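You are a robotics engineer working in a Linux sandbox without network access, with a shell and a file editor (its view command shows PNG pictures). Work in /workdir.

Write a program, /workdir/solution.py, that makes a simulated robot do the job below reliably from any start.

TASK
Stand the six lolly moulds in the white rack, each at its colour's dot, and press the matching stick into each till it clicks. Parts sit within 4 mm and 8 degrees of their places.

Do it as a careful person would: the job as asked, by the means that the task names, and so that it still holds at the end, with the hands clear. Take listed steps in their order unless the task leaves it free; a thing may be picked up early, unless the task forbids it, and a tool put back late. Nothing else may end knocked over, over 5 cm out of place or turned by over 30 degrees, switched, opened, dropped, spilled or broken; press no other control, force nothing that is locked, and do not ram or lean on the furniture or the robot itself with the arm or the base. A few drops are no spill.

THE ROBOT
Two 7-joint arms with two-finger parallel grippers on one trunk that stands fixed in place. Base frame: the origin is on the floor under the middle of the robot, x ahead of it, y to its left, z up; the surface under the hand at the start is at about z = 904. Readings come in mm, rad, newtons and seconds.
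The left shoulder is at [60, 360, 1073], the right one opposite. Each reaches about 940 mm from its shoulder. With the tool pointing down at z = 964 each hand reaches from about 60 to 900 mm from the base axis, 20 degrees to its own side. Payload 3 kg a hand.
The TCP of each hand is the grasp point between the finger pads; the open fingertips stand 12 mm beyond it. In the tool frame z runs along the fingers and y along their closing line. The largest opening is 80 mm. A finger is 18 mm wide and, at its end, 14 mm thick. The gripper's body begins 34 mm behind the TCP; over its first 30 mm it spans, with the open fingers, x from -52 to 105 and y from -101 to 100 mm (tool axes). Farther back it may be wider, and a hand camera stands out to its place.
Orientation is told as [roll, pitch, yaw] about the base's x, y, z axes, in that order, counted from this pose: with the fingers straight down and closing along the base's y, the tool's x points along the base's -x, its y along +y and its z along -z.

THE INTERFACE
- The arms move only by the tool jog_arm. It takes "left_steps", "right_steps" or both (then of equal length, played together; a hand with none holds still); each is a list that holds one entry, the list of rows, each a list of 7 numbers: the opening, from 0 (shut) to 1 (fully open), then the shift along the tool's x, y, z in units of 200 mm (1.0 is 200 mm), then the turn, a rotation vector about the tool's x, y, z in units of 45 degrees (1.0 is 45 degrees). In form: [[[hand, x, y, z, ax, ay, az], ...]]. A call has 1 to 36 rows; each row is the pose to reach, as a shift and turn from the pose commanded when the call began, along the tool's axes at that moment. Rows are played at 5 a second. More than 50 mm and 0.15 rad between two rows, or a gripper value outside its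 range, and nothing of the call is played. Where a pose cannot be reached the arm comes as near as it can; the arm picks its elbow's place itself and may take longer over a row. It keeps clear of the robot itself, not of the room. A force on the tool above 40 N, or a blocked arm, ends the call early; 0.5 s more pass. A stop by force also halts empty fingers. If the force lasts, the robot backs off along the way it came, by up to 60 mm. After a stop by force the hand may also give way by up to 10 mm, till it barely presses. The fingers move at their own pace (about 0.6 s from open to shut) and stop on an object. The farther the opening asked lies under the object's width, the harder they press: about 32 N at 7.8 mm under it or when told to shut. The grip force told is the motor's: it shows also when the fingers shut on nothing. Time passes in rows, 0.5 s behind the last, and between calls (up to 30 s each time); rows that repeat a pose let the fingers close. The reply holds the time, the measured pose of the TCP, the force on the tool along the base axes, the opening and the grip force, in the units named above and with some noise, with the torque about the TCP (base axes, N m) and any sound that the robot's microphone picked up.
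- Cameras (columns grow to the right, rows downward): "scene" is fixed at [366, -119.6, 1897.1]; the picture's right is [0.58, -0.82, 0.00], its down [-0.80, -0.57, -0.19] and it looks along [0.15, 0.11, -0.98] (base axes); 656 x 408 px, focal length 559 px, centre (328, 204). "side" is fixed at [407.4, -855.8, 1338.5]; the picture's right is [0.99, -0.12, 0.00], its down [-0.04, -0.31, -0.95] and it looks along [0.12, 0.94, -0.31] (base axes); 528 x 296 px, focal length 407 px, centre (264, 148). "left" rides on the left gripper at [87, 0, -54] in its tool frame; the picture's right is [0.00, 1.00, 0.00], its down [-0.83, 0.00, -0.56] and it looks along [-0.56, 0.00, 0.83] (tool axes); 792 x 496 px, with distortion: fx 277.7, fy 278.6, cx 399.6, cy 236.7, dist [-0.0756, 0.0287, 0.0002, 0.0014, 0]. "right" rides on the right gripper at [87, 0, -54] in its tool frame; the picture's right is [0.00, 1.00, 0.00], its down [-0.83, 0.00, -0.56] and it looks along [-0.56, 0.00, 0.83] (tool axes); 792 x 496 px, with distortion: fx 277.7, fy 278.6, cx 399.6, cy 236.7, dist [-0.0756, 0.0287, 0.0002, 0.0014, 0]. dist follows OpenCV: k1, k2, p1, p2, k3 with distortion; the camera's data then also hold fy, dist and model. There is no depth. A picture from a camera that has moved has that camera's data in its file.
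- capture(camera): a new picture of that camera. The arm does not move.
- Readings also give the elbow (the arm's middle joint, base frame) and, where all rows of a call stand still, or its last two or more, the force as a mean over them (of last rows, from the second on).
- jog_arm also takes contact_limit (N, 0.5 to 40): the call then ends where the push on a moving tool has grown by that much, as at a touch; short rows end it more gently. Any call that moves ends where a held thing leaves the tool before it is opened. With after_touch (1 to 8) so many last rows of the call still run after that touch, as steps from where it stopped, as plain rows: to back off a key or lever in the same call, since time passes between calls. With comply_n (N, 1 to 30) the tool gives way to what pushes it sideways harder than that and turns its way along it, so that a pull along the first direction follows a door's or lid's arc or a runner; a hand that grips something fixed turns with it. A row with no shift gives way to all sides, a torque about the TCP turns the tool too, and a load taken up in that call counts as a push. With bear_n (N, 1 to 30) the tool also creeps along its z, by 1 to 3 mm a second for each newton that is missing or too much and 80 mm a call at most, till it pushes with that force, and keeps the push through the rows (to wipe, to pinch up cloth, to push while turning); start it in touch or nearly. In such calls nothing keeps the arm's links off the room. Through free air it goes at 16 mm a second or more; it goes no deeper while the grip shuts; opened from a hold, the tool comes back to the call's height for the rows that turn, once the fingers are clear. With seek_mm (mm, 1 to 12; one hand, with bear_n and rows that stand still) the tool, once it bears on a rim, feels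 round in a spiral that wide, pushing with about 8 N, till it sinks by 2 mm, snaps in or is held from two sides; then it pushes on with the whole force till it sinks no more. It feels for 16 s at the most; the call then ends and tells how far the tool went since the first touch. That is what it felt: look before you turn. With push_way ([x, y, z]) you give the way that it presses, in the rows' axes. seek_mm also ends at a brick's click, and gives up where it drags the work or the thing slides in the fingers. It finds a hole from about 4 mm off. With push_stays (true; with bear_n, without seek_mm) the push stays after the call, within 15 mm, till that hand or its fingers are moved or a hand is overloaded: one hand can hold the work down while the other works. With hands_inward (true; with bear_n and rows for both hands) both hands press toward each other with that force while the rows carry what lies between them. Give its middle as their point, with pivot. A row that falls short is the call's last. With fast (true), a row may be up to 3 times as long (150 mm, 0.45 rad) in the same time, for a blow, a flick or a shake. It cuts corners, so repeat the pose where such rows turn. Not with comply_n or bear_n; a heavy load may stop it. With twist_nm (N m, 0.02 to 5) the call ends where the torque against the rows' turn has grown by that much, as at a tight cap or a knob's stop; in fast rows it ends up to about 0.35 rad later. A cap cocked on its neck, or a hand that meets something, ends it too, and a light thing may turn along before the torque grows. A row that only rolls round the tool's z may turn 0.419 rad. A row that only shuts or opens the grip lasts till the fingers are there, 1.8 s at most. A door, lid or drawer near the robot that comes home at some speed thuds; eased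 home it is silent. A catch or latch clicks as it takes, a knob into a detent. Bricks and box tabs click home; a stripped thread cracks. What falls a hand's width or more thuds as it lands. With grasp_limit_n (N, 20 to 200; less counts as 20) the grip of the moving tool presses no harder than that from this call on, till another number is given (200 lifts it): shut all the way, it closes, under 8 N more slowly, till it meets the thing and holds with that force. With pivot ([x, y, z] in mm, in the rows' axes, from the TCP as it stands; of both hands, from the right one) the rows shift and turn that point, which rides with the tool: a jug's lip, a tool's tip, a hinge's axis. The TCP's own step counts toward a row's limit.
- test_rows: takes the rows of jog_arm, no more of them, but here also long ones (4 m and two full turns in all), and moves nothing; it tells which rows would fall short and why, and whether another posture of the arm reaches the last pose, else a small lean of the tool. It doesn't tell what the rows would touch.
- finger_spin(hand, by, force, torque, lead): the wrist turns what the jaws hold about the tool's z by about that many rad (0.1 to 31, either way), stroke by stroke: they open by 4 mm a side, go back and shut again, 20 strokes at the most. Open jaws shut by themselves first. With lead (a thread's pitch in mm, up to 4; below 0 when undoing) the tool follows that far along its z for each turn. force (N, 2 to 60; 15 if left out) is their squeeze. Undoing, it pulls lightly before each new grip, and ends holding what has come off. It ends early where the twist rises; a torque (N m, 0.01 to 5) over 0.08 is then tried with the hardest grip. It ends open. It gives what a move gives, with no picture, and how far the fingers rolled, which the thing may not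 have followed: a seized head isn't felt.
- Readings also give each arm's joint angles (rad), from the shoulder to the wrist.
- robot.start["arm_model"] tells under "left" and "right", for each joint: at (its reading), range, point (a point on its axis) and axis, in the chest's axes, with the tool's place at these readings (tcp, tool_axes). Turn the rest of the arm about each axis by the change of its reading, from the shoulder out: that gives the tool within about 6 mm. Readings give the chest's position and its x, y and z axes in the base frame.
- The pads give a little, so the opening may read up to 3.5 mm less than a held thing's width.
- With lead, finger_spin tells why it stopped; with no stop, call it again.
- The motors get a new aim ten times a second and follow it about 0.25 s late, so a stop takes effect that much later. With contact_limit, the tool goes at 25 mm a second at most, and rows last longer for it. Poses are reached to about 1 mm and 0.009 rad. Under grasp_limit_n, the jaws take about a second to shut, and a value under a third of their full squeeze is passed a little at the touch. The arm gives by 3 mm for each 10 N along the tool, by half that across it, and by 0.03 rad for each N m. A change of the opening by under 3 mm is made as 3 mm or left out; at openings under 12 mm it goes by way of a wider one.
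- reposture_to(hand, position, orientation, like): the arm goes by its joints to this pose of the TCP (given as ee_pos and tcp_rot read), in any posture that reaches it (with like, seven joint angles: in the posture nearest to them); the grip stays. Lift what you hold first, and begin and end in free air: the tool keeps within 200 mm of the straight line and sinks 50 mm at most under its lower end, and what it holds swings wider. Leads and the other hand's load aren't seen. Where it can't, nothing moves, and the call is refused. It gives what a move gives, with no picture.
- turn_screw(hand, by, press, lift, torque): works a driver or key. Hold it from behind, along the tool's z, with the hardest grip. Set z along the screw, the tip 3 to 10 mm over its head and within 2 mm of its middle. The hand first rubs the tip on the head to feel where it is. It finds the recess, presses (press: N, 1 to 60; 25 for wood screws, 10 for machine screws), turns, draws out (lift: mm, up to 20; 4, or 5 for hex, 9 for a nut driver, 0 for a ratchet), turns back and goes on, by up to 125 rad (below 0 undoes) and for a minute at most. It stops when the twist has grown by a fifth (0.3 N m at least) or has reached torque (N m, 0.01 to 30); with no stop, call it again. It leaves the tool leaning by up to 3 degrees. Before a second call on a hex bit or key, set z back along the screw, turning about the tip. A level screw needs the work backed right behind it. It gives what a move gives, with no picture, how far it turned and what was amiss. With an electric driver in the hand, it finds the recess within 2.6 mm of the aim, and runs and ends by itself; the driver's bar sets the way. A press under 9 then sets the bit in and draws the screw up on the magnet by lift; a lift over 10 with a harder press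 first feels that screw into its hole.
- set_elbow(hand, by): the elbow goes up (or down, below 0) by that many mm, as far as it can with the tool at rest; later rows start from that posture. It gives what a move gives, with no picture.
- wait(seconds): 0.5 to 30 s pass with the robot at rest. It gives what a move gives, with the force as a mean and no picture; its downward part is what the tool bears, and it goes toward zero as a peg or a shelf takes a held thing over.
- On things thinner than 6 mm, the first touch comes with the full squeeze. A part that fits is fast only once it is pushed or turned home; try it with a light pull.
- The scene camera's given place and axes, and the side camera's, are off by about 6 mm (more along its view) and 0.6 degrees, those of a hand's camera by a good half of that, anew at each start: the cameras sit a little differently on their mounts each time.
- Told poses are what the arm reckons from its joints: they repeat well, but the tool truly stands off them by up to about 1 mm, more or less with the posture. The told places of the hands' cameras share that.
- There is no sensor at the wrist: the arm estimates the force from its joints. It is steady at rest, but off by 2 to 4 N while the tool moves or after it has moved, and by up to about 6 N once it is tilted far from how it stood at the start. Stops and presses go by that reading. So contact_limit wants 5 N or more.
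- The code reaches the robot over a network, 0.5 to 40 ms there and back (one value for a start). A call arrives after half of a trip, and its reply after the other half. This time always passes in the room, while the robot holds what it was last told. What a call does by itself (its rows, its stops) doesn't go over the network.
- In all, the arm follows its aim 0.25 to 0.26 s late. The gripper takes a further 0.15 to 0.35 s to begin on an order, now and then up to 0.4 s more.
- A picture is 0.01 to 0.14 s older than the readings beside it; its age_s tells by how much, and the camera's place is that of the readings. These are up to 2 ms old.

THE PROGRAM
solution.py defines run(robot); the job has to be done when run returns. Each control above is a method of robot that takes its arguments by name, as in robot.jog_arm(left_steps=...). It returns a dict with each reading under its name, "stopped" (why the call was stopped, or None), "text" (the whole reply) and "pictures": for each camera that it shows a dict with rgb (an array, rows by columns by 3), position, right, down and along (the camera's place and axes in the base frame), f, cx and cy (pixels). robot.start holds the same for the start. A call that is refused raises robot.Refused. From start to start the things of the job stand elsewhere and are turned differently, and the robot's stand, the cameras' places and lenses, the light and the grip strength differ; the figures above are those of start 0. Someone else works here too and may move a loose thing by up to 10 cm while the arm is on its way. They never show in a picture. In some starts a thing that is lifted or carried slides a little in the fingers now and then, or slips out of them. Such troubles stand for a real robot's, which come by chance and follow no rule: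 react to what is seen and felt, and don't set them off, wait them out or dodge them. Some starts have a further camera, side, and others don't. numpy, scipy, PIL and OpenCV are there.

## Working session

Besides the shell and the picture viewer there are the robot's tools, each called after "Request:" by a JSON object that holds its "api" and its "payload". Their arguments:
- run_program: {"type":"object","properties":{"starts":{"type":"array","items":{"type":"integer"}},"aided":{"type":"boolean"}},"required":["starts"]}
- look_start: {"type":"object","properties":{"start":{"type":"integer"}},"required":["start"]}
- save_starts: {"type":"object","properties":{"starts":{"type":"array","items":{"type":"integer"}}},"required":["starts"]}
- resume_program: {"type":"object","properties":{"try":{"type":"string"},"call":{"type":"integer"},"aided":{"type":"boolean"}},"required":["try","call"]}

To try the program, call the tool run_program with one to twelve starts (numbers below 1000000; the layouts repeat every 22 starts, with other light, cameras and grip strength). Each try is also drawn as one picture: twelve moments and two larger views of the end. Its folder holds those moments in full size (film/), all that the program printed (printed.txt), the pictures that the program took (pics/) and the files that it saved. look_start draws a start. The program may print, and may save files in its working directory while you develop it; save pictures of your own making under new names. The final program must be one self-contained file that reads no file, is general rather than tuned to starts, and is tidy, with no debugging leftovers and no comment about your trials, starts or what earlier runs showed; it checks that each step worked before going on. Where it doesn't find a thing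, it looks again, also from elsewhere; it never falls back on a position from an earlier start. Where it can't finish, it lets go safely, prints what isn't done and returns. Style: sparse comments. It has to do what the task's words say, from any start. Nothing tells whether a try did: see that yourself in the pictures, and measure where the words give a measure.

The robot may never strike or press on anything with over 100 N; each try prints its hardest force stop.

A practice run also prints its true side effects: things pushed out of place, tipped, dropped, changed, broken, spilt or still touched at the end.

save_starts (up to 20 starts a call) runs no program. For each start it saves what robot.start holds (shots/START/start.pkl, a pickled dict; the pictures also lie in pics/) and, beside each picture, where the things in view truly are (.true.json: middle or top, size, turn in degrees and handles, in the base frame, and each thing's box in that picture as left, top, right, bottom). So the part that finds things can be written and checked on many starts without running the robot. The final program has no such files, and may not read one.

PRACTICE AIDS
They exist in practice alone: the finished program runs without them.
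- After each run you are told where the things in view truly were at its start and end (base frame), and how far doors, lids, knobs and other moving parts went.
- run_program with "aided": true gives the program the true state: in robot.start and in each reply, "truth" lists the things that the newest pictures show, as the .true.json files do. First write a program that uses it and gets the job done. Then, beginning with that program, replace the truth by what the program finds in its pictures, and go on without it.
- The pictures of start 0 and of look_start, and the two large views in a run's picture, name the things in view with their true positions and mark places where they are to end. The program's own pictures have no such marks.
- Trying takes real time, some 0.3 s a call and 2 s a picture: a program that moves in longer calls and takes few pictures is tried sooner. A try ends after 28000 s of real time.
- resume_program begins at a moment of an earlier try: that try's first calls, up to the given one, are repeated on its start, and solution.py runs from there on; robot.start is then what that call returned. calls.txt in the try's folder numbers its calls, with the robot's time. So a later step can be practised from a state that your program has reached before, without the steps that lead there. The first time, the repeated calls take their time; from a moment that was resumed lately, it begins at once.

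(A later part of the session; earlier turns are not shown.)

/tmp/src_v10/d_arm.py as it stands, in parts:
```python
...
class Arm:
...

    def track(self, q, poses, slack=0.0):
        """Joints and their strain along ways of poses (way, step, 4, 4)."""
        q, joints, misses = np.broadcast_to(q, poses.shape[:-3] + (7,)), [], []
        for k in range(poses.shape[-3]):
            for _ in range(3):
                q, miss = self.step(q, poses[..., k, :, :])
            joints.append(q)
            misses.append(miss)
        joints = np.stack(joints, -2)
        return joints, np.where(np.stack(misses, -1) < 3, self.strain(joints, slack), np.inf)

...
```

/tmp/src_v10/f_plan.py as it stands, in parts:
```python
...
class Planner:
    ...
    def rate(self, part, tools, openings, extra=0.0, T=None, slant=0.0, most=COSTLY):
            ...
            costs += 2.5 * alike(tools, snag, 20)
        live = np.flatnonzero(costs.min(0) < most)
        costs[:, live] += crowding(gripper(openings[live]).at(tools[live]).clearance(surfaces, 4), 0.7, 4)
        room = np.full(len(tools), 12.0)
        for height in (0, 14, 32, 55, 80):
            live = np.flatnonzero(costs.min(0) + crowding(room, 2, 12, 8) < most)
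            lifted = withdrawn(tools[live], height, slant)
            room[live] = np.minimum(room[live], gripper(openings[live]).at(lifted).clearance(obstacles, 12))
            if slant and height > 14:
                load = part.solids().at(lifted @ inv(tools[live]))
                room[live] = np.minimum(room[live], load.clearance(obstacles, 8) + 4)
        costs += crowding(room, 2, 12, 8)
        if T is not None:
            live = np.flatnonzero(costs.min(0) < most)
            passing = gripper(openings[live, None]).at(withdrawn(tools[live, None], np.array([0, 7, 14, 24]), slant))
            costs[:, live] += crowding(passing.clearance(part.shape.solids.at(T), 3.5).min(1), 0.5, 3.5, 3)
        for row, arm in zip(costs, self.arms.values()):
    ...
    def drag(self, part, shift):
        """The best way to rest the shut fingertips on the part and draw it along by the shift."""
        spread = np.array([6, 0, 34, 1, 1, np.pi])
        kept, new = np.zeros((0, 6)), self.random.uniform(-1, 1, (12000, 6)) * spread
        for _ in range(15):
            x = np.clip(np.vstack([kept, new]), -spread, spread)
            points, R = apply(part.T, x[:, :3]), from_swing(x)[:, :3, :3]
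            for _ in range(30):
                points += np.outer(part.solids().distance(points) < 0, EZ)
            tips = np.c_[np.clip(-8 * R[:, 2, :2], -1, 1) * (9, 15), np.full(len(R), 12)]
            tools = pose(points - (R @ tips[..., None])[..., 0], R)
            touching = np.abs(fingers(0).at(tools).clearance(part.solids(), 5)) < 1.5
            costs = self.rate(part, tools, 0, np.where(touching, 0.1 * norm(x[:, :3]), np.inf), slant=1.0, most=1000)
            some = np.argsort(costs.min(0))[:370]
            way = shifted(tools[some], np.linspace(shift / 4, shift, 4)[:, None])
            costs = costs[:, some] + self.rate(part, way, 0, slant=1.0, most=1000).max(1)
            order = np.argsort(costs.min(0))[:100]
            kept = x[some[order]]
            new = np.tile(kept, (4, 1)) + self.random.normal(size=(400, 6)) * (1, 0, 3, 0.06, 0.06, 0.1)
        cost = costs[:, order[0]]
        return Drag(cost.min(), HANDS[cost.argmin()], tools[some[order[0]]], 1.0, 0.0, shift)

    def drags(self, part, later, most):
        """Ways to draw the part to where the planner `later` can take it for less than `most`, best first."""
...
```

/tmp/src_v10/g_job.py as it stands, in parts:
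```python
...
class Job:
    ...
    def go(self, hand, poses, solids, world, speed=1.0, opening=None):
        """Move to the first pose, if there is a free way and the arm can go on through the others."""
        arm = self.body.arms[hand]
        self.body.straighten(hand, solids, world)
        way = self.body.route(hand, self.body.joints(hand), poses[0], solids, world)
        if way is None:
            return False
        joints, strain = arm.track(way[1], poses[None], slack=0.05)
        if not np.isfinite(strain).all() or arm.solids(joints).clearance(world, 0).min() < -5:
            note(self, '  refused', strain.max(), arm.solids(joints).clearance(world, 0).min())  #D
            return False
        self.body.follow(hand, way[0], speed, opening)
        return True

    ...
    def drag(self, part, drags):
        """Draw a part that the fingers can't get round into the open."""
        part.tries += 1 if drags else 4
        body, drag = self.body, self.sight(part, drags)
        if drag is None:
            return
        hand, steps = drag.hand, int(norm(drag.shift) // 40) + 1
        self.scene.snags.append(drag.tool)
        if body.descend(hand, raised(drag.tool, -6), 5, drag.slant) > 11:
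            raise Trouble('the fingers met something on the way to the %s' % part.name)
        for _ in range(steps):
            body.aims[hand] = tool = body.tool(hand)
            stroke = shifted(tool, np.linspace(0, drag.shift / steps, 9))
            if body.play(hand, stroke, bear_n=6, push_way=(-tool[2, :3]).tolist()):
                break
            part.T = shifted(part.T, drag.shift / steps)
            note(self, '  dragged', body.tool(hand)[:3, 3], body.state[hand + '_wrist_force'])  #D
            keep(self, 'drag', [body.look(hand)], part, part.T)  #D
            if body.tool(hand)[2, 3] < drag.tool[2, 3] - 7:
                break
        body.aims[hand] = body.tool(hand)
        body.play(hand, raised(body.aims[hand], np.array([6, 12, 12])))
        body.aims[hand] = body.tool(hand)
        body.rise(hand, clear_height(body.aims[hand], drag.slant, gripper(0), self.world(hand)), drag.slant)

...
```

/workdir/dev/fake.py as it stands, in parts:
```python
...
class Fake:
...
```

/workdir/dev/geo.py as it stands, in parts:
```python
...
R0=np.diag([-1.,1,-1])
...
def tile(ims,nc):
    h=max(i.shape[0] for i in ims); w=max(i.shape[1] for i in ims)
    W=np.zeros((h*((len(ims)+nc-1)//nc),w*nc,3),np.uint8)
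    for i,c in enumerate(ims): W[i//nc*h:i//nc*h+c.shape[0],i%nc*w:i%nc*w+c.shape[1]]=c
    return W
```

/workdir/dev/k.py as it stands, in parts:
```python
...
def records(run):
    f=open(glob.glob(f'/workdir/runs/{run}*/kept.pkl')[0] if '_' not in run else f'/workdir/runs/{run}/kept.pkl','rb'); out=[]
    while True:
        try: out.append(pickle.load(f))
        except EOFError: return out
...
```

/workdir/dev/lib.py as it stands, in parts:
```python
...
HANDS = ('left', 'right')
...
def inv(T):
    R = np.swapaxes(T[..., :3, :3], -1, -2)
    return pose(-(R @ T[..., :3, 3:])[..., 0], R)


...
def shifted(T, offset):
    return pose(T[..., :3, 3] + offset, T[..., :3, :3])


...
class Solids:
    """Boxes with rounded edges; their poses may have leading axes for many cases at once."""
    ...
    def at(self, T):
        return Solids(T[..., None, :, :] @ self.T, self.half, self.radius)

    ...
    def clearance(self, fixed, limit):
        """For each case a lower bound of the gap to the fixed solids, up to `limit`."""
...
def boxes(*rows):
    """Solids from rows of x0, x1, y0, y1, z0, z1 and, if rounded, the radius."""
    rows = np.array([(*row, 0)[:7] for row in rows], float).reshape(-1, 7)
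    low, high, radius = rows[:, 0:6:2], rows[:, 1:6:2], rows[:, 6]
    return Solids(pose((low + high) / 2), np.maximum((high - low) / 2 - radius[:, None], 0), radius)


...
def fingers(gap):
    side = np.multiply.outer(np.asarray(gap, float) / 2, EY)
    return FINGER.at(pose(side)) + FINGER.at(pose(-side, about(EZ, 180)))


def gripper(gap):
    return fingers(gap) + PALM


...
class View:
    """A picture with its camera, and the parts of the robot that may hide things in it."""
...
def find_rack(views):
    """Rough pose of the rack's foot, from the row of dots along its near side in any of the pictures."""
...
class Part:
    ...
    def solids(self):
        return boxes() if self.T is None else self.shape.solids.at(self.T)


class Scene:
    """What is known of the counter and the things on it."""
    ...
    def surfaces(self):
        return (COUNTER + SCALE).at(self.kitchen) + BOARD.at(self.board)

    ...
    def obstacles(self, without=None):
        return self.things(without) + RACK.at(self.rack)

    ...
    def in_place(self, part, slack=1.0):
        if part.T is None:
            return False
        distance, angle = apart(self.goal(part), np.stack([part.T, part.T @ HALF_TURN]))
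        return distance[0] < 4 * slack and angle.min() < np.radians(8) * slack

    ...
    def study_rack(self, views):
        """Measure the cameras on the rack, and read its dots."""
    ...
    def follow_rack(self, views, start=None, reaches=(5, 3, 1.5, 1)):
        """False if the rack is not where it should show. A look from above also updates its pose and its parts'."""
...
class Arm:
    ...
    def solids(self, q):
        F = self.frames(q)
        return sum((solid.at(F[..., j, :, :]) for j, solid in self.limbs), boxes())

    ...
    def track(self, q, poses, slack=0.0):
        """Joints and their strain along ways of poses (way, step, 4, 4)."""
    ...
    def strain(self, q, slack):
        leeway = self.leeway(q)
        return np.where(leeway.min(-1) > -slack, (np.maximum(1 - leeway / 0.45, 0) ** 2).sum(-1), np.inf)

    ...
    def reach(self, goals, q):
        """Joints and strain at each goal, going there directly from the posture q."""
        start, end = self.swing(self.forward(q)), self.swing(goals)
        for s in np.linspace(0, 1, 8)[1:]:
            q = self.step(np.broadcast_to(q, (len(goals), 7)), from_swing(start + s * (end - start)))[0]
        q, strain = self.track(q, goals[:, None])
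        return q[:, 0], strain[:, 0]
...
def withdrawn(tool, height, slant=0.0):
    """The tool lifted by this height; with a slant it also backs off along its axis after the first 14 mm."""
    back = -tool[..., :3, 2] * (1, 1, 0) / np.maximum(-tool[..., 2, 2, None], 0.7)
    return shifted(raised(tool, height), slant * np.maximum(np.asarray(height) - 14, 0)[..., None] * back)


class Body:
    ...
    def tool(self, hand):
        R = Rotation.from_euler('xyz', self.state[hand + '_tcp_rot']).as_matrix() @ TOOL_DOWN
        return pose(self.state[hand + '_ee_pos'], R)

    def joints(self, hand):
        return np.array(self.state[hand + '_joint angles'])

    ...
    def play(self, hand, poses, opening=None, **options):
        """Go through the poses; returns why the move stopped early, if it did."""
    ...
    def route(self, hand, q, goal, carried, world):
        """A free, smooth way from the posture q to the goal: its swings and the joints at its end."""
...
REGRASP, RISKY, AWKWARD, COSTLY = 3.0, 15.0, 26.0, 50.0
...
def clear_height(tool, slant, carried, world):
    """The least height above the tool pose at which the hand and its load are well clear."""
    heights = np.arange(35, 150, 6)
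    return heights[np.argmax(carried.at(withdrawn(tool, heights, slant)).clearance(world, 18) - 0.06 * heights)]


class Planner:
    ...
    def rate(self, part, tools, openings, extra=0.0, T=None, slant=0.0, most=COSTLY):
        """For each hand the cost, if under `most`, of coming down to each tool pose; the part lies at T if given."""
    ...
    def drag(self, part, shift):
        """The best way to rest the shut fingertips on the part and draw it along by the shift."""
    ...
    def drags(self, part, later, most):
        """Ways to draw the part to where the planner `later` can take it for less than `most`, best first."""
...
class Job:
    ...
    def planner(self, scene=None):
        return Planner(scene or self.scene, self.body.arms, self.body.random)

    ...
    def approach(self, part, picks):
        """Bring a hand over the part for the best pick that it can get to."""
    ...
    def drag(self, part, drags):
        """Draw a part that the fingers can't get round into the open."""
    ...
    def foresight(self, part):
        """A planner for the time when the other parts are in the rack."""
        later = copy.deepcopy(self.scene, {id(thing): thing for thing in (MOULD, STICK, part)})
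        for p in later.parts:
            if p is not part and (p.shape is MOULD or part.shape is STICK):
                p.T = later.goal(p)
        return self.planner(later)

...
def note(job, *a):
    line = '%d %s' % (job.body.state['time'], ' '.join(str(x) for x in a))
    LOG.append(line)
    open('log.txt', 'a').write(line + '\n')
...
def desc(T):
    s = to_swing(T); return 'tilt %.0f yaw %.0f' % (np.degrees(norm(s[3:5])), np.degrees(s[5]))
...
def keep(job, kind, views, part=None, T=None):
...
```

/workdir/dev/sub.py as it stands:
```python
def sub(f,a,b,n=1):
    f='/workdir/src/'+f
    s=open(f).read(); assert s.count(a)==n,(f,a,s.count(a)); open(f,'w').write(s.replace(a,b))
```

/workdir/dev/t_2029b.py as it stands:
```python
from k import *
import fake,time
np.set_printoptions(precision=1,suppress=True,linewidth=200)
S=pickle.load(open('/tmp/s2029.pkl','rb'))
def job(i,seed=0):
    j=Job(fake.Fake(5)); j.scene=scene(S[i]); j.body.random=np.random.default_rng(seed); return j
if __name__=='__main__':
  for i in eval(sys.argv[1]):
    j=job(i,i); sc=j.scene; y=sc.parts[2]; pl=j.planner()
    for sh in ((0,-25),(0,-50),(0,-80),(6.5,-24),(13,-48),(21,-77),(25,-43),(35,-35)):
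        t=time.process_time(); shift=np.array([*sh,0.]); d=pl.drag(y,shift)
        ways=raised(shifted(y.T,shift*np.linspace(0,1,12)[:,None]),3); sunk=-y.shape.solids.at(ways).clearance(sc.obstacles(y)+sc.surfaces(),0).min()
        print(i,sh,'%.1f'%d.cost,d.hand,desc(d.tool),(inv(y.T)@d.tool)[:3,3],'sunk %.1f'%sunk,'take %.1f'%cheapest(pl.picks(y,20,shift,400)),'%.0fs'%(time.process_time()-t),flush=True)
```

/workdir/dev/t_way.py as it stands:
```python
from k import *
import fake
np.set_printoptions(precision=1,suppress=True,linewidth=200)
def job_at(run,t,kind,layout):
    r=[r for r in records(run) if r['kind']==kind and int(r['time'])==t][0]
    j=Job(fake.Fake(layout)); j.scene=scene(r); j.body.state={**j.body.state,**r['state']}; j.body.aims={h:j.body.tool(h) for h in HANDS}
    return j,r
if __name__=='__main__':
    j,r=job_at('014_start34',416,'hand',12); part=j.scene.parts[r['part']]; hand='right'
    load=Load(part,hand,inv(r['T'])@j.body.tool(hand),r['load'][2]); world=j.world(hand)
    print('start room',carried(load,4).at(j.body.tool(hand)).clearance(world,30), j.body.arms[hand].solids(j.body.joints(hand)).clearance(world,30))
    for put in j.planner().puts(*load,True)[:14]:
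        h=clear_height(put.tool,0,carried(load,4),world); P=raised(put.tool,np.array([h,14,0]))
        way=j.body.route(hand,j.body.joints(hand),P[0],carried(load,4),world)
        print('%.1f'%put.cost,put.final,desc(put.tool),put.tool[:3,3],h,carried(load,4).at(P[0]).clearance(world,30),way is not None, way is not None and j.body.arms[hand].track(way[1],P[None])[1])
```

```bash
cd /workdir/dev; cat > t_2029c.py <<'E'
from t_2029b import *
def parts(j,y,tool,hand,slant=1.0):
    sc=j.scene; S,O=sc.surfaces(),sc.obstacles(y); arm=j.body.arms[hand]
    room=[float(gripper(0).at(withdrawn(tool,h,slant)).clearance(O,12)) for h in (0,14,32,55,80)]
    load=[float(y.solids().at(withdrawn(tool,h,slant)@inv(tool)).clearance(O,8))+4 for h in (32,55,80)]
    way=withdrawn(tool,np.array([70,14,0]),slant)[None]
    J,s=arm.track(arm.reach(way[:,0],arm.rest)[0],way)
    g=gripper(0).at(tool); each=[float(Solids(g.T[i:i+1],g.half[i:i+1],g.radius[i:i+1]).clearance(O,30)) for i in range(len(g.half))]
    return 'surf %.1f room %s load %s strain %s free %s elbow %.2f each %s'%(gripper(0).at(tool).clearance(S,4),np.array(room),np.array(load),s[0],arm.solids(J).clearance(S+O+arm.keep_off,25)[0],J[0,-1,3],np.array(each).round())
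if __name__=='__main__':
  for i in eval(sys.argv[1]):
    j=job(i,i); sc=j.scene; y=sc.parts[2]; pl=j.planner()
    for sh in ((0,-50),(0,-80)):
        shift=np.array([*sh,0.]); d=pl.drag(y,shift)
        print(i,sh,'%.1f'%d.cost,d.hand,desc(d.tool),d.tool[:3,3],d.tool[:3,2]*10)
        for f in (0,.25,.5,1):
            T=shifted(d.tool,f*shift); print('    ',f,pl.rate(y,T[None],0,slant=1.0,most=1000)[:,0],parts(j,y,T,d.hand))
        world=j.world(d.hand); h=clear_height(d.tool,d.slant,gripper(0),world); way=withdrawn(d.tool,np.array([h,14,0]),d.slant); arm=j.body.arms[d.hand]
        j.body.state=dict(j.body.state); j.body.state['left_joint angles']=j.body.arms['left'].rest.tolist(); j.body.state['left_ee_pos']=j.body.arms['left'].home[:3,3].tolist(); world=j.world(d.hand)
        for _ in range(2):
            w=j.body.route(d.hand,arm.rest,way[0],gripper(0)+fingers(80),world)
            print('    route h',h,(gripper(0)+fingers(80)).at(way[0]).clearance(world,30),w is not None and arm.track(w[1],way[None],slack=.05)[1],flush=True)
E
(OMP_NUM_THREADS=1 python t_2029c.py "[0,2]" > /tmp/a.txt &) ; OMP_NUM_THREADS=1 python t_2029c.py "[1,3]"; sleep 8; cat /tmp/a.txt
```

```text
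1 (0, -50) 57.1 right tilt 40 yaw 88 [865.7  51.  941.8] [ 4.   5.  -7.7]
     0 [ inf 24.2] surf 4.0 room [1.3 5.7 9.2 9.4 9.4] load [ 9.5  7.9 12. ] strain [0. 1. 1.] free [25.  10.  -3.7] elbow 0.72 each [24. 17. 16. 30. 30. 30.  2. 20.  3. 14. 30. 13.  1.]
     0.25 [ inf 29.5] surf 4.0 room [0.2 5.7 9.2 9.5 9.5] load [ 9.5  7.9 12. ] strain [0.  0.6 0.6] free [25.  11.8 -1.8] elbow 0.81 each [19. 12.  6. 30. 30. 30.  0. 30.  3. 14. 30. 13.  1.]
     0.5 [ inf 28.9] surf 4.0 room [0.2 5.7 9.2 9.5 9.5] load [ 9.5  7.9 12. ] strain [0.  0.4 0.4] free [25.  13.6  0.1] elbow 0.88 each [19. 12.  6. 30. 30. 30.  0. 30.  3. 14. 30. 13.  1.]
     1 [ inf 28.1] surf 4.0 room [0.1 5.7 9.2 9.5 9.5] load [ 9.5  7.9 12. ] strain [0.  0.2 0.2] free [25.  17.7  4.2] elbow 0.98 each [19. 12.  6. 30. 30. 30.  0. 30.  3. 14. 30. 13.  2.]
    route h 101 21.414676475967624 [[ 0. inf  1.]]
    route h 101 21.414676475967624 [[ 0. inf  1.]]
1 (0, -80) 57.0 right tilt 41 yaw 88 [864.7  51.2 941.8] [ 3.9  5.2 -7.6]
     0 [ inf 23.8] surf 3.6 room [1.2 5.4 8.7 9.2 9.2] load [10.   9.6 12. ] strain [0.  0.9 1. ] free [25.  10.1 -3.5] elbow 0.73 each [23. 16. 15. 30. 30. 30.  1. 22.  2. 13. 30. 13.  1.]
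     0.25 [ inf 29.7] surf 3.6 room [0.1 5.4 8.7 9.3 9.3] load [10.   9.6 12. ] strain [0.  0.5 0.5] free [25.  13.3 -0.2] elbow 0.85 each [18. 11.  5. 30. 30. 30.  0. 30.  2. 13. 30. 13.  1.]
     0.5 [inf 29.] surf 3.6 room [0.1 5.4 8.6 9.3 9.3] load [10.   9.6 12. ] strain [0.  0.3 0.3] free [25.  16.4  3. ] elbow 0.94 each [18. 11.  5. 30. 30. 30.  0. 30.  2. 13. 30. 13.  2.]
     1 [ inf 28.2] surf 3.6 room [ 0.   5.5  8.7 10.8 10.8] load [10.   9.6 12. ] strain [0.  0.  0.1] free [25.  22.3 10.9] elbow 1.07 each [18. 11.  5. 30. 30. 30.  0. 30.  2. 13. 30. 16.  1.]
    route h 101 21.310812373265804 [[0.  inf 0.9]]
    route h 101 21.310812373265804 [[0.  inf 0.9]]
3 (0, -50) 57.2 right tilt 41 yaw 88 [864.5  50.8 941.8] [ 3.9  5.3 -7.5]
     0 [ inf 25.6] surf 2.8 room [0.9 5.5 8.9 9.3 9.3] load [10.4 10.6 12. ] strain [0.  0.9 0.9] free [25.  10.3 -3.3] elbow 0.73 each [23. 16. 15. 30. 30. 30.  1. 23.  2. 13. 30. 13.  1.]
     0.25 [ inf 28.2] surf 2.8 room [0.3 5.5 8.9 9.3 9.3] load [10.4 10.6 12. ] strain [0.  0.6 0.6] free [25.  12.3 -1.1] elbow 0.81 each [18. 11.  5. 30. 30. 30.  0. 30.  2. 13. 30. 13.  1.]
     0.5 [ inf 27.5] surf 2.8 room [0.3 5.5 9.  9.3 9.3] load [10.4 10.6 12. ] strain [0.  0.4 0.4] free [25.  14.3  0.9] elbow 0.88 each [18. 11.  5. 30. 30. 30.  0. 30.  2. 13. 30. 13.  1.]
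     1 [ inf 26.7] surf 2.8 room [0.3 5.6 8.9 9.3 9.3] load [10.4 10.6 12. ] strain [0.  0.2 0.2] free [25.  19.1  5.8] elbow 0.98 each [18. 11.  5. 30. 30. 30.  0. 30.  2. 13. 30. 13.  1.]
    route h 101 21.63013687327549 [[0.  inf 0.9]]
    route h 101 21.63013687327549 [[0.  inf 0.9]]
3 (0, -80) 108.2 right tilt 36 yaw 84 [865.6  52.4 942. ] [ 4.6  3.7 -8.1]
     0 [ inf 42.9] surf 4.0 room [-0.9  7.9  5.8  5.8  5.8] load [7.5 1.3 8.1] strain [0. 1. 1.] free [25.  10.7 -3.2] elbow 0.72 each [26. 21. 20. 30. 30. 30.  6. 10. -1. 23. 30.  9.  5.]
     0.25 [inf 62.] surf 4.0 room [-3.1  2.5  5.8  5.8  5.8] load [7.5 1.3 8.1] strain [0.  0.4 0.5] free [25.  11.8 -2.1] elbow 0.87 each [18. 12.  6. 30. 30. 30.  2. 30. -1. 23. 30.  9. -3.]
     0.5 [inf 61.] surf 4.0 room [-3.1  2.5  5.8  5.8  5.8] load [7.5 1.3 8.1] strain [0.  0.2 0.2] free [25.  13.1 -0.8] elbow 0.97 each [18. 12.  6. 30. 30. 30.  2. 30. -1. 23. 30.  9. -3.]
     1 [inf 59.] surf 4.0 room [-3.   2.5  5.9  5.9  5.9] load [7.5 1.3 8.1] strain [0. 0. 0.] free [25.  19.9  6.6] elbow 1.11 each [18. 12.  6. 30. 30. 30.  2. 30. -1. 23. 30.  9. -3.]
    route h 101 21.135779597494505 [[ 0. inf  1.]]
    route h 101 21.135779597494505 [[ 0. inf  1.]]
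0 (0, -50) 77.2 right tilt 43 yaw -107 [871.6  43.2 940. ] [ 3.9  5.7 -7.3]
     0 [ inf 23.8] surf 4.0 room [ 0.9  0.9 10.  12.  12. ] load [11. 12. 12.] strain [0.6 1.9 1.9] free [25.  11.  -0.7] elbow 0.72 each [30. 30. 30. 24. 16. 15. 10.  1.  1. 24. 30. 30. 24.]
     0.25 [ inf 21.3] surf 4.0 room [ 1.  10.3 12.  12.  12. ] load [11. 12. 12.] strain [0.5 1.4 1.4] free [25.  16.9  5.6] elbow 0.81 each [30. 30. 30. 22. 15. 10.  5.  1. 10. 30. 23. 30. 24.]
     0.5 [ inf 20.1] surf 4.0 room [ 1. 12. 12. 12. 12.] load [11. 12. 12.] strain [0.4 1.1 1.1] free [25.  21.8 10.7] elbow 0.87 each [30. 30. 30. 22. 15. 10.  5.  1. 22. 30. 15. 29. 24.]
     1 [inf 50.] surf 4.0 room [ 1.  12.  -2.  -1.4 12. ] load [11. 12. 12.] strain [0.2 0.6 0.6] free [25.  25.  18.6] elbow 0.98 each [25. 20. 19. 22. 15. 10.  5.  1. 30. 30.  2. 16. 24.]
    route h 47 22.1461220284086 [[0.8 2.  2. ]]
    route h 47 22.1461220284086 [[0.8 2.  2. ]]
0 (0, -80) 73.0 right tilt 36 yaw 94 [862.6  54.8 942.3] [ 4.4  4.  -8. ]
     0 [ inf 19.9] surf 3.7 room [ 1.  10.5 12.  12.  12. ] load [ 8.4  3.2 10.7] strain [0.  0.9 0.9] free [25.  18.5  6.9] elbow 0.73 each [25. 19. 18. 30. 30. 30.  1. 11.  7. 27. 30. 25.  9.]
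     0.25 [ inf 49.6] surf 3.7 room [-0.2  8.7 -2.  -2.  12. ] load [ 8.4  3.2 10.7] strain [0.  0.4 0.4] free [25.  24.2 12.6] elbow 0.87 each [17. 10.  6. 30. 30. 30. -0. 30. 10. 15. 30. 25.  9.]
     0.5 [ inf 49.6] surf 3.7 room [-0.2  5.3 -2.1 -2.1 12. ] load [ 8.4  3.2 10.7] strain [0.  0.2 0.2] free [25.  25.  17.9] elbow 0.97 each [17. 10.  6. 30. 30. 30. -0. 30.  5.  2. 30. 25.  9.]
     1 [ inf 47.3] surf 3.7 room [-0.2  2.6 -1.9 -1.9 12. ] load [ 8.4  3.2 10.7] strain [0. 0. 0.] free [25. 25. 25.] elbow 1.10 each [16. 10.  6. 16. 15. 19. -0. 30.  3.  0. 14. 24.  9.]
    route h 77 18.055060508708387 [[0.  0.9 0.9]]
    route h 77 18.055060508708387 [[0.  0.9 0.9]]
2 (0, -50) 111.7 right tilt 37 yaw 85 [868.6  50.1 942.1] [ 4.7  3.7 -8. ]
     0 [ inf 48.5] surf 4.0 room [2.1 4.2 6.6 6.6 6.6] load [7.4 0.8 8.2] strain [0. 1. 1.] free [25.   8.4 -5.5] elbow 0.72 each [26. 18. 17. 30. 30. 30.  6. 12.  3. 23. 30. 10.  2.]
     0.25 [ inf 59.7] surf 4.0 room [-0.9  3.1  6.6  6.6  6.6] load [7.4 0.8 8.2] strain [0.  0.6 0.6] free [25.   9.1 -4.8] elbow 0.82 each [21. 14.  8. 30. 30. 30. -1. 25.  3. 23. 30. 10. -1.]
     0.5 [ inf 52.2] surf 4.0 room [-1.   3.1  6.6  6.6  6.6] load [7.4 0.8 8.2] strain [0.  0.4 0.4] free [25.   9.8 -4.1] elbow 0.89 each [21. 14.  8. 30. 30. 30. -1. 30.  3. 23. 30. 10. -1.]
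     1 [ inf 40.1] surf 4.0 room [-1.   3.2  6.7  6.7  6.7] load [7.4 0.8 8.2] strain [0.  0.1 0.1] free [25.  11.6 -2.2] elbow 1.00 each [21. 14.  8. 30. 30. 30. -1. 30.  3. 23. 30. 10. -1.]
    route h 101 19.250131620258472 [[ 0. inf  1.]]
    route h 101 19.250131620258472 [[ 0. inf  1.]]
2 (0, -80) 56.0 right tilt 39 yaw 88 [864.6  51.5 941.8] [ 4.   4.9 -7.7]
     0 [ inf 27.2] surf 4.0 room [0.5 5.3 9.1 9.1 9.1] load [10.  8. 12.] strain [0. 1. 1.] free [25.  11.1 -2.6] elbow 0.72 each [24. 17. 16. 30. 30. 30.  3. 19.  2. 13. 30. 13.  0.]
     0.25 [ inf 25.4] surf 4.0 room [0.5 5.3 9.1 9.1 9.1] load [10.  8. 12.] strain [0.  0.5 0.5] free [25.  13.9  0.3] elbow 0.85 each [18. 11.  6. 30. 30. 30.  1. 30.  2. 13. 30. 13.  0.]
     0.5 [ inf 18.5] surf 4.0 room [1.  5.3 9.2 9.2 9.2] load [10.  8. 12.] strain [0.  0.2 0.3] free [25.  16.6  3.1] elbow 0.94 each [18. 11.  6. 30. 30. 30.  1. 30.  2. 13. 30. 13.  1.]
     1 [ inf 22.4] surf 4.0 room [0.6 5.4 9.9 9.9 9.9] load [10.  8. 12.] strain [0. 0. 0.] free [25.  22.  11.5] elbow 1.07 each [18. 11.  6. 30. 30. 30.  1. 30.  2. 13. 30. 15.  1.]
    route h 101 22.04560365449636 [[ 0. inf  1.]]
    route h 101 22.04560365449636 [[ 0. inf  1.]]
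```

```bash
cd /workdir/dev; python - <<'E'
from sub import sub
sub('g_job.py', "joints, strain = arm.track(way[1], poses[None], slack=0.05)", "joints, strain = arm.track(way[1], np.repeat(poses, 3, 0)[None], slack=0.05)\n        joints, strain = joints[:, 2::3], strain[:, 2::3]")
sub('f_plan.py', "if slant and height > 14:", "if slant and height > 14 and T is not None:")
sub('f_plan.py', """            new = np.tile(kept, (4, 1)) + self.random.normal(size=(400, 6)) * (1, 0, 3, 0.06, 0.06, 0.1)
""", """            new = np.tile(kept, (4, 1))
            steps = new[self.random.permutation(len(new))] - new[self.random.permutation(len(new))]
            steps[::2] = self.random.normal(size=steps[::2].shape) * (1.5, 0, 3, 0.08, 0.08, 0.12)
            new += steps * self.random.uniform(0.15, 1, (len(new), 1))
""")
E
bash build.sh; cat > t_2029d.py <<'E'
from t_2029b import *
for i in eval(sys.argv[1]):
    j=job(i,i); sc=j.scene; y=sc.parts[2]; pl=j.planner()
    for sh in ((0,-50),(0,-80)):
        t=time.process_time(); D=[pl.drag(y,np.array([*sh,0.])) for _ in range(3)]
        print(i,sh,' | '.join('%.1f %s'%(d.cost,desc(d.tool)) for d in D),'%.0fs'%(time.process_time()-t),flush=True)
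E
cd /workdir/dev; (OMP_NUM_THREADS=1 python t_2029d.py "[0,2]" > /tmp/a.txt &) ; OMP_NUM_THREADS=1 python t_2029d.py "[1,3]"; sleep 8; cat /tmp/a.txt
```

```text
1 (0, -50) 60.6 tilt 40 yaw 90 | 60.2 tilt 41 yaw 89 | 66.4 tilt 40 yaw 90 25s
1 (0, -80) 67.3 tilt 41 yaw 89 | 63.8 tilt 39 yaw 90 | 53.3 tilt 40 yaw 87 22s
3 (0, -50) 44.6 tilt 41 yaw 88 | 46.3 tilt 41 yaw 88 | 48.5 tilt 40 yaw 87 20s
3 (0, -80) 54.9 tilt 41 yaw 88 | 61.2 tilt 40 yaw 88 | 43.3 tilt 40 yaw 88 18s
0 (0, -50) 47.2 tilt 35 yaw 95 | 65.8 tilt 44 yaw -108 | 42.0 tilt 35 yaw 95 22s
0 (0, -80) 44.1 tilt 35 yaw 95 | 46.5 tilt 35 yaw 96 | 44.2 tilt 35 yaw 95 23s
2 (0, -50) 64.4 tilt 40 yaw 87 | 45.5 tilt 41 yaw 88 | 48.4 tilt 41 yaw 89 20s
```

```bash
cd /workdir/dev; python - <<'E'
from sub import sub
sub('f_plan.py', "        for _ in range(15):\n            x = np.clip", "        for size in np.geomspace(100, 12, 24).astype(int):\n            x = np.clip")
sub('f_plan.py', "some = np.argsort(costs.min(0))[:370]", "some = np.argsort(costs.min(0))[:100 + 2 * size]")
sub('f_plan.py', "order = np.argsort(costs.min(0))[:100]", "order = np.argsort(costs.min(0))[:size]")
sub('f_plan.py', "new = np.tile(kept, (4, 1))\n", "new = np.resize(kept, (320, 6))\n")
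E
bash build.sh; cd /workdir/dev; (OMP_NUM_THREADS=1 python t_2029d.py "[0,2]" > /tmp/a.txt &) ; OMP_NUM_THREADS=1 python t_2029d.py "[1,3]"; sleep 8; cat /tmp/a.txt
```

```text
1 (0, -50) 41.9 tilt 41 yaw 88 | 41.8 tilt 41 yaw 88 | 44.7 tilt 40 yaw 88 17s
1 (0, -80) 41.4 tilt 41 yaw 88 | 41.4 tilt 41 yaw 88 | 41.7 tilt 41 yaw 88 17s
3 (0, -50) 40.6 tilt 41 yaw 88 | 40.2 tilt 40 yaw 88 | 40.6 tilt 41 yaw 88 17s
3 (0, -80) 41.4 tilt 40 yaw 88 | 42.4 tilt 41 yaw 88 | 40.7 tilt 41 yaw 88 18s
0 (0, -50) 40.6 tilt 35 yaw 95 | 40.1 tilt 35 yaw 95 | 40.1 tilt 35 yaw 95 16s
0 (0, -80) 40.3 tilt 35 yaw 95 | 42.4 tilt 35 yaw 95 | 41.0 tilt 35 yaw 95 17s
2 (0, -50) 74.1 tilt 36 yaw 86 | 41.3 tilt 41 yaw 88 | 42.2 tilt 40 yaw 87 20s
2 (0, -80) 52.4 tilt 41 yaw 87 | 46.5 tilt 40 yaw 87 | 51.8 tilt 40 yaw 89 18s
```

```bash
cd /workdir/dev; cat > t_2029e.py <<'E'
from t_2029b import *
import lib
lib.note=lambda job,*a: print('     ',*a,flush=True)
lib.trace=lambda *a: None
for i in eval(sys.argv[1]):
    j=job(i,i+10); sc=j.scene; y=sc.parts[2]; j.body.straighten=lambda *a: None
    for h in HANDS:
        a=j.body.arms[h]; j.body.robot.q[h]=a.rest.copy(); j.body.aims[h]=a.home; j.body.play(h,a.home[None],80)
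    t=time.process_time(); later=j.foresight(y); D=j.planner().drags(y,later,COSTLY)
    print(i,' | '.join('%.1f %s %s'%(d.cost,d.shift[:2].round(),desc(d.tool)) for d in D),'%.0fs'%(time.process_time()-t),flush=True)
    try: j.approach(y,D)
    except Trouble as e: print('     TROUBLE',e)
E
(OMP_NUM_THREADS=1 python t_2029e.py "[0,2,4]" > /tmp/a.txt 2>&1 &) ; OMP_NUM_THREADS=1 python t_2029e.py "[1,3,5]"; sleep 15; cat /tmp/a.txt
```

```text
1 67.9 [  -0. -130.] tilt 41 yaw 88 | 75.6 [ -0. -80.] tilt 41 yaw 88 70s
      take yellow mould right cost 67.9 tilt 41 yaw 88 DRAG [  -0.1 -130.     0. ] op 0
3 62.1 [ -0. -50.] tilt 41 yaw 88 | 63.1 [  -0. -130.] tilt 40 yaw 88 | 63.9 [ -0. -80.] tilt 41 yaw 88 77s
      take yellow mould right cost 62.1 tilt 41 yaw 88 DRAG [ -0. -50.   0.] op 0
5 65.7 [ -0. -50.] tilt 40 yaw 87 | 71.3 [  -0. -130.] tilt 41 yaw 88 | 73.3 [ -0. -80.] tilt 41 yaw 88 75s
      take yellow mould right cost 65.7 tilt 40 yaw 87 DRAG [ -0. -50.   0.] op 0
0 63.5 [ -0. -80.] tilt 35 yaw 95 | 81.7 [ -0. -50.] tilt 35 yaw 95 40s
      take yellow mould right cost 63.5 tilt 35 yaw 95 DRAG [ -0.1 -80.    0. ] op 0
2 63.6 [  -0. -130.] tilt 41 yaw 88 | 64.3 [ -0. -80.] tilt 40 yaw 88 | 65.8 [ -0. -50.] tilt 41 yaw 88 68s
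      take yellow mould right cost 63.6 tilt 41 yaw 88 DRAG [  -0.1 -130.     0. ] op 0
4  59s
     TROUBLE there is no free way to the yellow mould
```

```bash
cd /workdir/dev; cat > t_rackmove.py <<'E'
import sys,json,glob
from k import *
import fake
from PIL import Image
np.set_printoptions(precision=1,suppress=True,linewidth=200)
run=sys.argv[1]; j=Job(fake.Fake(int(sys.argv[2])))
F=sorted(glob.glob(f'/workdir/runs/{run}/pics/*.png'))
def view(f):
    name=f.split('_')[-1][:-4]; p=json.load(open(f[:-4]+'.json')); p['rgb']=np.array(Image.open(f).convert('RGB'))
    return View(name,p,j.body.mounts[name],boxes(),80 if name in HANDS else 0)
F=[f for f in F if not f.split('/')[-1].startswith('000')]
V=[view(f) for f in F[:9]]; sc=Scene(find_rack(V)); sc.study_rack(V); R0=sc.rack.copy()
for f in F[9:]:
    v=view(f)
    if v.name=='scene': continue
    ok=sc.follow_rack([v]); D=inv(R0)@sc.rack
    print(f.split('/')[-1],ok,D[:2,3],'%.2f'%np.degrees(np.arctan2(D[1,0],D[0,0])),v.tool[:3,3].round(),desc(v.tool))
E
OMP_NUM_THREADS=1 python t_rackmove.py 037_start2026 2 | head -60
```

```text
030_left.png True [0. 0.] 0.00 [ 540. -109.  983.] tilt 18 yaw 5
035_left.png True [0. 0.] 0.00 [ 550.  -97. 1027.] tilt 19 yaw 5
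038_left.png True [0. 0.] 0.00 [ 313. -136.  975.] tilt 20 yaw -11
046_right.png True [0. 0.] 0.00 [ 518.  141. 1049.] tilt 7 yaw 64
051_right.png True [0. 0.] 0.00 [ 522.  137. 1050.] tilt 7 yaw 64
054_right.png True [0. 0.] 0.00 [349.  41. 967.] tilt 12 yaw 63
060_right.png True [0. 0.] 0.00 [ 712.  -21. 1026.] tilt 0 yaw 90
065_right.png True [-1.8 -2.5] 0.37 [ 711.  -18. 1082.] tilt 0 yaw 90
068_right.png True [-1.4 -2.7] 0.44 [ 603. -129. 1061.] tilt 0 yaw 90
075_left.png True [-1.4 -2.7] 0.44 [ 712.   36. 1025.] tilt 15 yaw -90
081_left.png True [-2.5 -1.9] 0.42 [ 711.   36. 1075.] tilt 15 yaw -88
083_left.png True [-1.3 -1.1] 0.43 [ 602. -181. 1085.] tilt 15 yaw -90
089_left.png True [-1.3 -1.1] 0.43 [ 711.   92. 1025.] tilt 15 yaw -90
095_left.png True [-1.8 -1.5] 0.33 [ 710.   89. 1039.] tilt 16 yaw -88
097_left.png True [-1.5 -0.9] 0.42 [ 601.  -19. 1077.] tilt 14 yaw -89
105_right.png True [-1.5 -0.9] 0.42 [ 710.  -60. 1024.] tilt 15 yaw 91
111_right.png True [-1.5 -0.9] 0.42 [ 711.  -60. 1081.] tilt 15 yaw 90
113_right.png True [-1.6 -2.7] 0.34 [ 600.   99. 1063.] tilt 15 yaw 90
120_right.png False [-1.6 -2.7] 0.34 [ 714. -194. 1037.] tilt 17 yaw 91
125_right.png False [-1.6 -2.7] 0.34 [ 712. -193. 1088.] tilt 18 yaw 90
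127_right.png True [-1.6 -2.7] 0.29 [ 601.   21. 1095.] tilt 17 yaw 90
133_right.png True [-1.6 -2.6] 0.42 [ 712. -127. 1024.] tilt 0 yaw -0
139_right.png True [-1.4 -2.2] 0.40 [ 712. -127. 1039.] tilt 0 yaw 1
141_right.png True [-1.4 -2.2] 0.40 [ 359.  136. 1010.] tilt 0 yaw 130
147_right.png True [-1.4 -2.2] 0.40 [ 360.  135. 1015.] tilt 0 yaw 40
151_right.png True [-1.4 -2.2] 0.40 [ 360.  135. 1009.] tilt 0 yaw 40
154_right.png True [-1.6 -2.8] 0.34 [ 602.  -75. 1087.] tilt 0 yaw 90
159_right.png True [-1.6 -2.8] 0.34 [ 483.  -18. 1042.] tilt 0 yaw 91
165_right.png True [-2.2 -3.2] 0.37 [ 482.  -21. 1074.] tilt 1 yaw 90
167_right.png True [-2.2 -3.2] 0.37 [ 602. -184. 1112.] tilt 0 yaw 91
174_right.png True [-2.2 -3.2] 0.37 [ 483.  -71. 1040.] tilt 0 yaw 89
180_right.png True [-2.1 -2.5] 0.38 [ 483.  -76. 1066.] tilt 0 yaw 90
182_right.png True [-1.4 -2.4] 0.33 [ 602. -128. 1104.] tilt 0 yaw 90
191_left.png True [-1.4 -2.4] 0.33 [ 441. -196. 1028.] tilt 0 yaw -165
195_left.png True [-1.4 -2.4] 0.33 [ 441. -196. 1028.] tilt 0 yaw -166
197_left.png True [-1.4 -0.7] 0.38 [ 602.  -20. 1112.] tilt 0 yaw -90
206_right.png True [-1.4 -0.7] 0.38 [311.  34. 956.] tilt 27 yaw -30
210_right.png True [-1.4 -0.7] 0.38 [309.  35. 957.] tilt 27 yaw -29
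213_right.png True [-1.4 -0.7] 0.38 [ 594.   34. 1103.] tilt 75 yaw -180
223_left.png True [-1.4 -0.7] 0.38 [ 307. -109.  955.] tilt 27 yaw -100
227_left.png True [-1.4 -0.7] 0.38 [ 306. -108.  956.] tilt 27 yaw -100
229_left.png True [-0.7 -1. ] 0.52 [ 595.   86. 1103.] tilt 74 yaw -180
237_left.png True [-0.7 -1. ] 0.52 [ 525.   65. 1028.] tilt 15 yaw -4
241_left.png True [-0.7 -1. ] 0.52 [ 524.   62. 1027.] tilt 15 yaw -3
244_left.png True [-0.7 -1. ] 0.52 [ 330. -155.  975.] tilt 14 yaw -8
251_left.png True [-0.7 -1. ] 0.52 [ 335. -127.  957.] tilt 27 yaw -100
255_left.png True [-0.7 -1. ] 0.52 [ 334. -127.  955.] tilt 27 yaw -99
258_left.png True [-0.7 -1. ] 0.52 [ 596.  -73. 1103.] tilt 75 yaw -180
266_left.png True [-0.7 -1. ] 0.52 [ 665.   93. 1117.] tilt 0 yaw -80
268_left.png True [-2.2 -0.8] 0.73 [ 700.   55. 1110.] tilt 0 yaw -12
270_left.png True [-2.2 -1. ] 0.69 [ 592.   41. 1119.] tilt 0 yaw 56
273_left.png True [-2.2 -1. ] 0.69 [ 399.   82. 1154.] tilt 17 yaw 4
277_right.png True [-2.2 -1. ] 0.69 [ 398. -171. 1153.] tilt 17 yaw -3
280_right.png True [-1.7 -1.4] 0.65 [ 592. -132. 1119.] tilt 0 yaw -55
282_right.png True [-2.2 -1. ] 0.62 [ 699. -144. 1109.] tilt 0 yaw 11
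284_right.png True [-2.2 -1. ] 0.62 [ 667. -184. 1117.] tilt 0 yaw 80
```

```bash
cd /workdir/dev; cat > t_27.py <<'E'
from t_way import *
from t_2029c import parts
import time
R=[r for r in records('034_start27') if r['kind']=='survey']; print([int(r['time']) for r in R])
t=[int(r['time']) for r in R if r['time']>int(sys.argv[1])][0]
j,r=job_at('034_start27',t,'survey',5); sc=j.scene; p=sc.parts[5]; pl=j.planner()
print(t,p.T[:3,3],p.T[:3,2]*10,p.T[:3,0]*10,[q.name for q in sc.parts if sc.in_place(q)])
for sh in ((-25,0),(-50,0),(-48,-13),(-35,-35),(-69,-40)):
    d=pl.drag(p,np.array([*sh,0.])); print(sh,'%.1f'%d.cost,d.hand,desc(d.tool),d.tool[:3,3],d.tool[:3,2]*10,parts(j,p,d.tool,d.hand),flush=True)
E
(OMP_NUM_THREADS=1 python t_27.py 240 > /tmp/a.txt 2>&1 &) ; OMP_NUM_THREADS=1 python t_27.py 560; sleep 5; cat /tmp/a.txt
```

```text
[31, 266, 350, 645, 708, 767, 833, 1030, 1091, 1173, 1245]
645 [963.6 -44.6 922.8] [10.  -0.4  0.3] [-0.3  0.  10. ] ['red mould', 'orange mould', 'yellow mould', 'green mould', 'blue mould']
(-25, 0) 482.0 right tilt 47 yaw -156 [932.  -56.2 956.6] [ 7.   1.8 -6.9] surf 4.0 room [ 6.1 11.3 11.4 12.  12. ] load [12. 12. 12.] strain [0.  0.9 1. ] free [ 25.  -11.4 -25. ] elbow 0.72 each [30. 30. 30. 30. 30. 30.  6. 30. 30. 30. 30. 30. 15.]
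(-50, 0) 560.4 right tilt 49 yaw 180 [926.  -34.4 958.9] [ 6.7  3.3 -6.6] surf 4.0 room [ 2.   3.9 12.  12.  12. ] load [12. 12. 12.] strain [0.  0.9 1. ] free [ 25.  -15.8 -29.4] elbow 0.72 each [30. 30. 30. 30. 30. 30.  2. 30. 30. 30. 30. 30. 30.]
(-48, -13) 556.0 right tilt 49 yaw 180 [926.  -34.3 959. ] [ 6.7  3.3 -6.6] surf 4.0 room [ 1.7  4.1 12.  12.  12. ] load [12. 12. 12.] strain [0.  0.9 1. ] free [ 25.  -15.6 -29.2] elbow 0.72 each [30. 30. 30. 30. 30. 30.  2. 30. 30. 30. 30. 30. 30.]
(-35, -35) 501.6 right tilt 46 yaw -163 [928.2 -46.9 955. ] [ 7.   1.8 -6.9] surf 4.0 room [ 7.1 12.  12.  12.  12. ] load [12. 12. 12.] strain [0.  0.9 1. ] free [ 25.  -12.2 -25.7] elbow 0.72 each [30. 30. 30. 30. 30. 30.  7. 29. 30. 30. 30. 30. 29.]
(-69, -40) 489.7 right tilt 46 yaw -159 [930.2 -51.9 955.6] [ 7.   1.8 -6.9] surf 4.0 room [ 6.1 12.  12.  12.  12. ] load [12. 12. 12.] strain [0.  0.9 1. ] free [ 25.  -11.7 -25.3] elbow 0.72 each [30. 30. 30. 30. 30. 30.  6. 30. 30. 30. 30. 30. 21.]
[31, 266, 350, 645, 708, 767, 833, 1030, 1091, 1173, 1245]
266 [963.8 -44.5 922.8] [10.  -0.4  0.4] [-0.4  0.  10. ] ['red mould', 'green mould', 'blue mould']
(-25, 0) 232.3 right tilt 47 yaw -166 [923.6 -31.3 956.6] [ 6.7  2.9 -6.8] surf 4.0 room [-1.   8.6 12.  12.  12. ] load [12. 12. 12.] strain [0.  0.9 1. ] free [ 25.   -3.  -14.4] elbow 0.72 each [30. 30. 30. 30. 30. 30. -1. 28. 30. 30. 30. 30. 30.]
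(-50, 0) 420.9 right tilt 51 yaw -18 [929.2 -39.3 960.9] [ 6.8  3.9 -6.2] surf 4.0 room [-8.  6. 12. 12. 12.] load [12. 12. 12.] strain [0.  0.9 1. ] free [ 25.   -5.5 -16.9] elbow 0.73 each [30. 30. 30. 30. 30. 30. 17. 30. -8. 19. 30. 30. 28.]
(-48, -13) 177.4 right tilt 49 yaw 179 [926.2 -34.2 959.1] [ 6.8  3.3 -6.6] surf 4.0 room [ 2.2  4.1 12.  12.  12. ] load [12. 12. 12.] strain [0.  0.9 1. ] free [ 25.   -3.2 -14.9] elbow 0.72 each [30. 30. 30. 30. 30. 30.  2. 30. 30. 30. 30. 30. 30.]
(-35, -35) 259.6 right tilt 49 yaw 179 [926.2 -34.3 959.1] [ 6.8  3.3 -6.6] surf 4.0 room [ 2.   3.7 12.  12.  12. ] load [12. 12. 12.] strain [0.  0.9 1. ] free [ 25.   -3.  -14.9] elbow 0.73 each [30. 30. 30. 30. 30. 30.  2. 30. 30. 30. 30. 30. 30.]
(-69, -40) 202.6 right tilt 49 yaw -180 [925.9 -34.4 959.1] [ 6.8  3.4 -6.5] surf 4.0 room [ 0.8  2.7 12.  12.  12. ] load [12. 12. 12.] strain [0.  0.9 1. ] free [ 25.   -3.  -14.8] elbow 0.73 each [30. 30. 30. 30. 30. 30.  1. 30. 30. 30. 30. 30. 30.]
```

```bash
cd /workdir/dev; python - <<'E'
from sub import sub
sub('g_job.py', "joints, strain = arm.track(way[1], np.repeat(poses, 3, 0)[None], slack=0.05)\n        joints, strain = joints[:, 2::3], strain[:, 2::3]", "joints, strain = arm.track(way[1], poses[None], slack=0.05, steps=9)")
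sub('d_arm.py', "def track(self, q, poses, slack=0.0):", "def track(self, q, poses, slack=0.0, steps=3):")
sub('d_arm.py', "            for _ in range(3):\n                q, miss", "            for _ in range(steps):\n                q, miss")
E
bash build.sh final; cd /workdir; diff /tmp/final_v3.py solution.py; awk 'length>120' solution.py | wc -l; grep -c "note(\|keep(\|#D\|trace\|DEBUG\|open(\|pickle\|truth" solution.py; cp solution.py /tmp/final_v4.py; cp -r src /tmp/src_v11; cd dev; (OMP_NUM_THREADS=1 python t_2029e.py "[6]" > /tmp/a.txt 2>&1 &) ; OMP_NUM_THREADS=1 python t_2029e.py "[4]"; sleep 12; cat /tmp/a.txt; pgrep -fa "t_20"
```

```text
967c967
<     def track(self, q, poses, slack=0.0):
---
>     def track(self, q, poses, slack=0.0, steps=3):
971c971
<             for _ in range(3):
---
>             for _ in range(steps):
1249c1249
<             if slant and height > 14:
---
>             if slant and height > 14 and T is not None:
1379c1379
<         for _ in range(15):
---
>         for size in np.geomspace(100, 12, 24).astype(int):
1388c1388
<             some = np.argsort(costs.min(0))[:370]
---
>             some = np.argsort(costs.min(0))[:100 + 2 * size]
1391c1391
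<             order = np.argsort(costs.min(0))[:100]
---
>             order = np.argsort(costs.min(0))[:size]
1393c1393,1396
<             new = np.tile(kept, (4, 1)) + self.random.normal(size=(400, 6)) * (1, 0, 3, 0.06, 0.06, 0.1)
---
>             new = np.resize(kept, (320, 6))
>             steps = new[self.random.permutation(len(new))] - new[self.random.permutation(len(new))]
>             steps[::2] = self.random.normal(size=steps[::2].shape) * (1.5, 0, 3, 0.08, 0.08, 0.12)
>             new += steps * self.random.uniform(0.15, 1, (len(new), 1))
1457c1460
<         joints, strain = arm.track(way[1], poses[None], slack=0.05)
---
>         joints, strain = arm.track(way[1], poses[None], slack=0.05, steps=9)
0
0
4  58s
     TROUBLE there is no free way to the yellow mould
6 64.2 [  -0. -130.] tilt 41 yaw 88 | 69.5 [ -0. -80.] tilt 41 yaw 88 | 85.6 [ -0. -50.] tilt 40 yaw 87 62s
      take yellow mould right cost 64.2 tilt 41 yaw 88 DRAG [  -0.1 -130.     0. ] op 0
```

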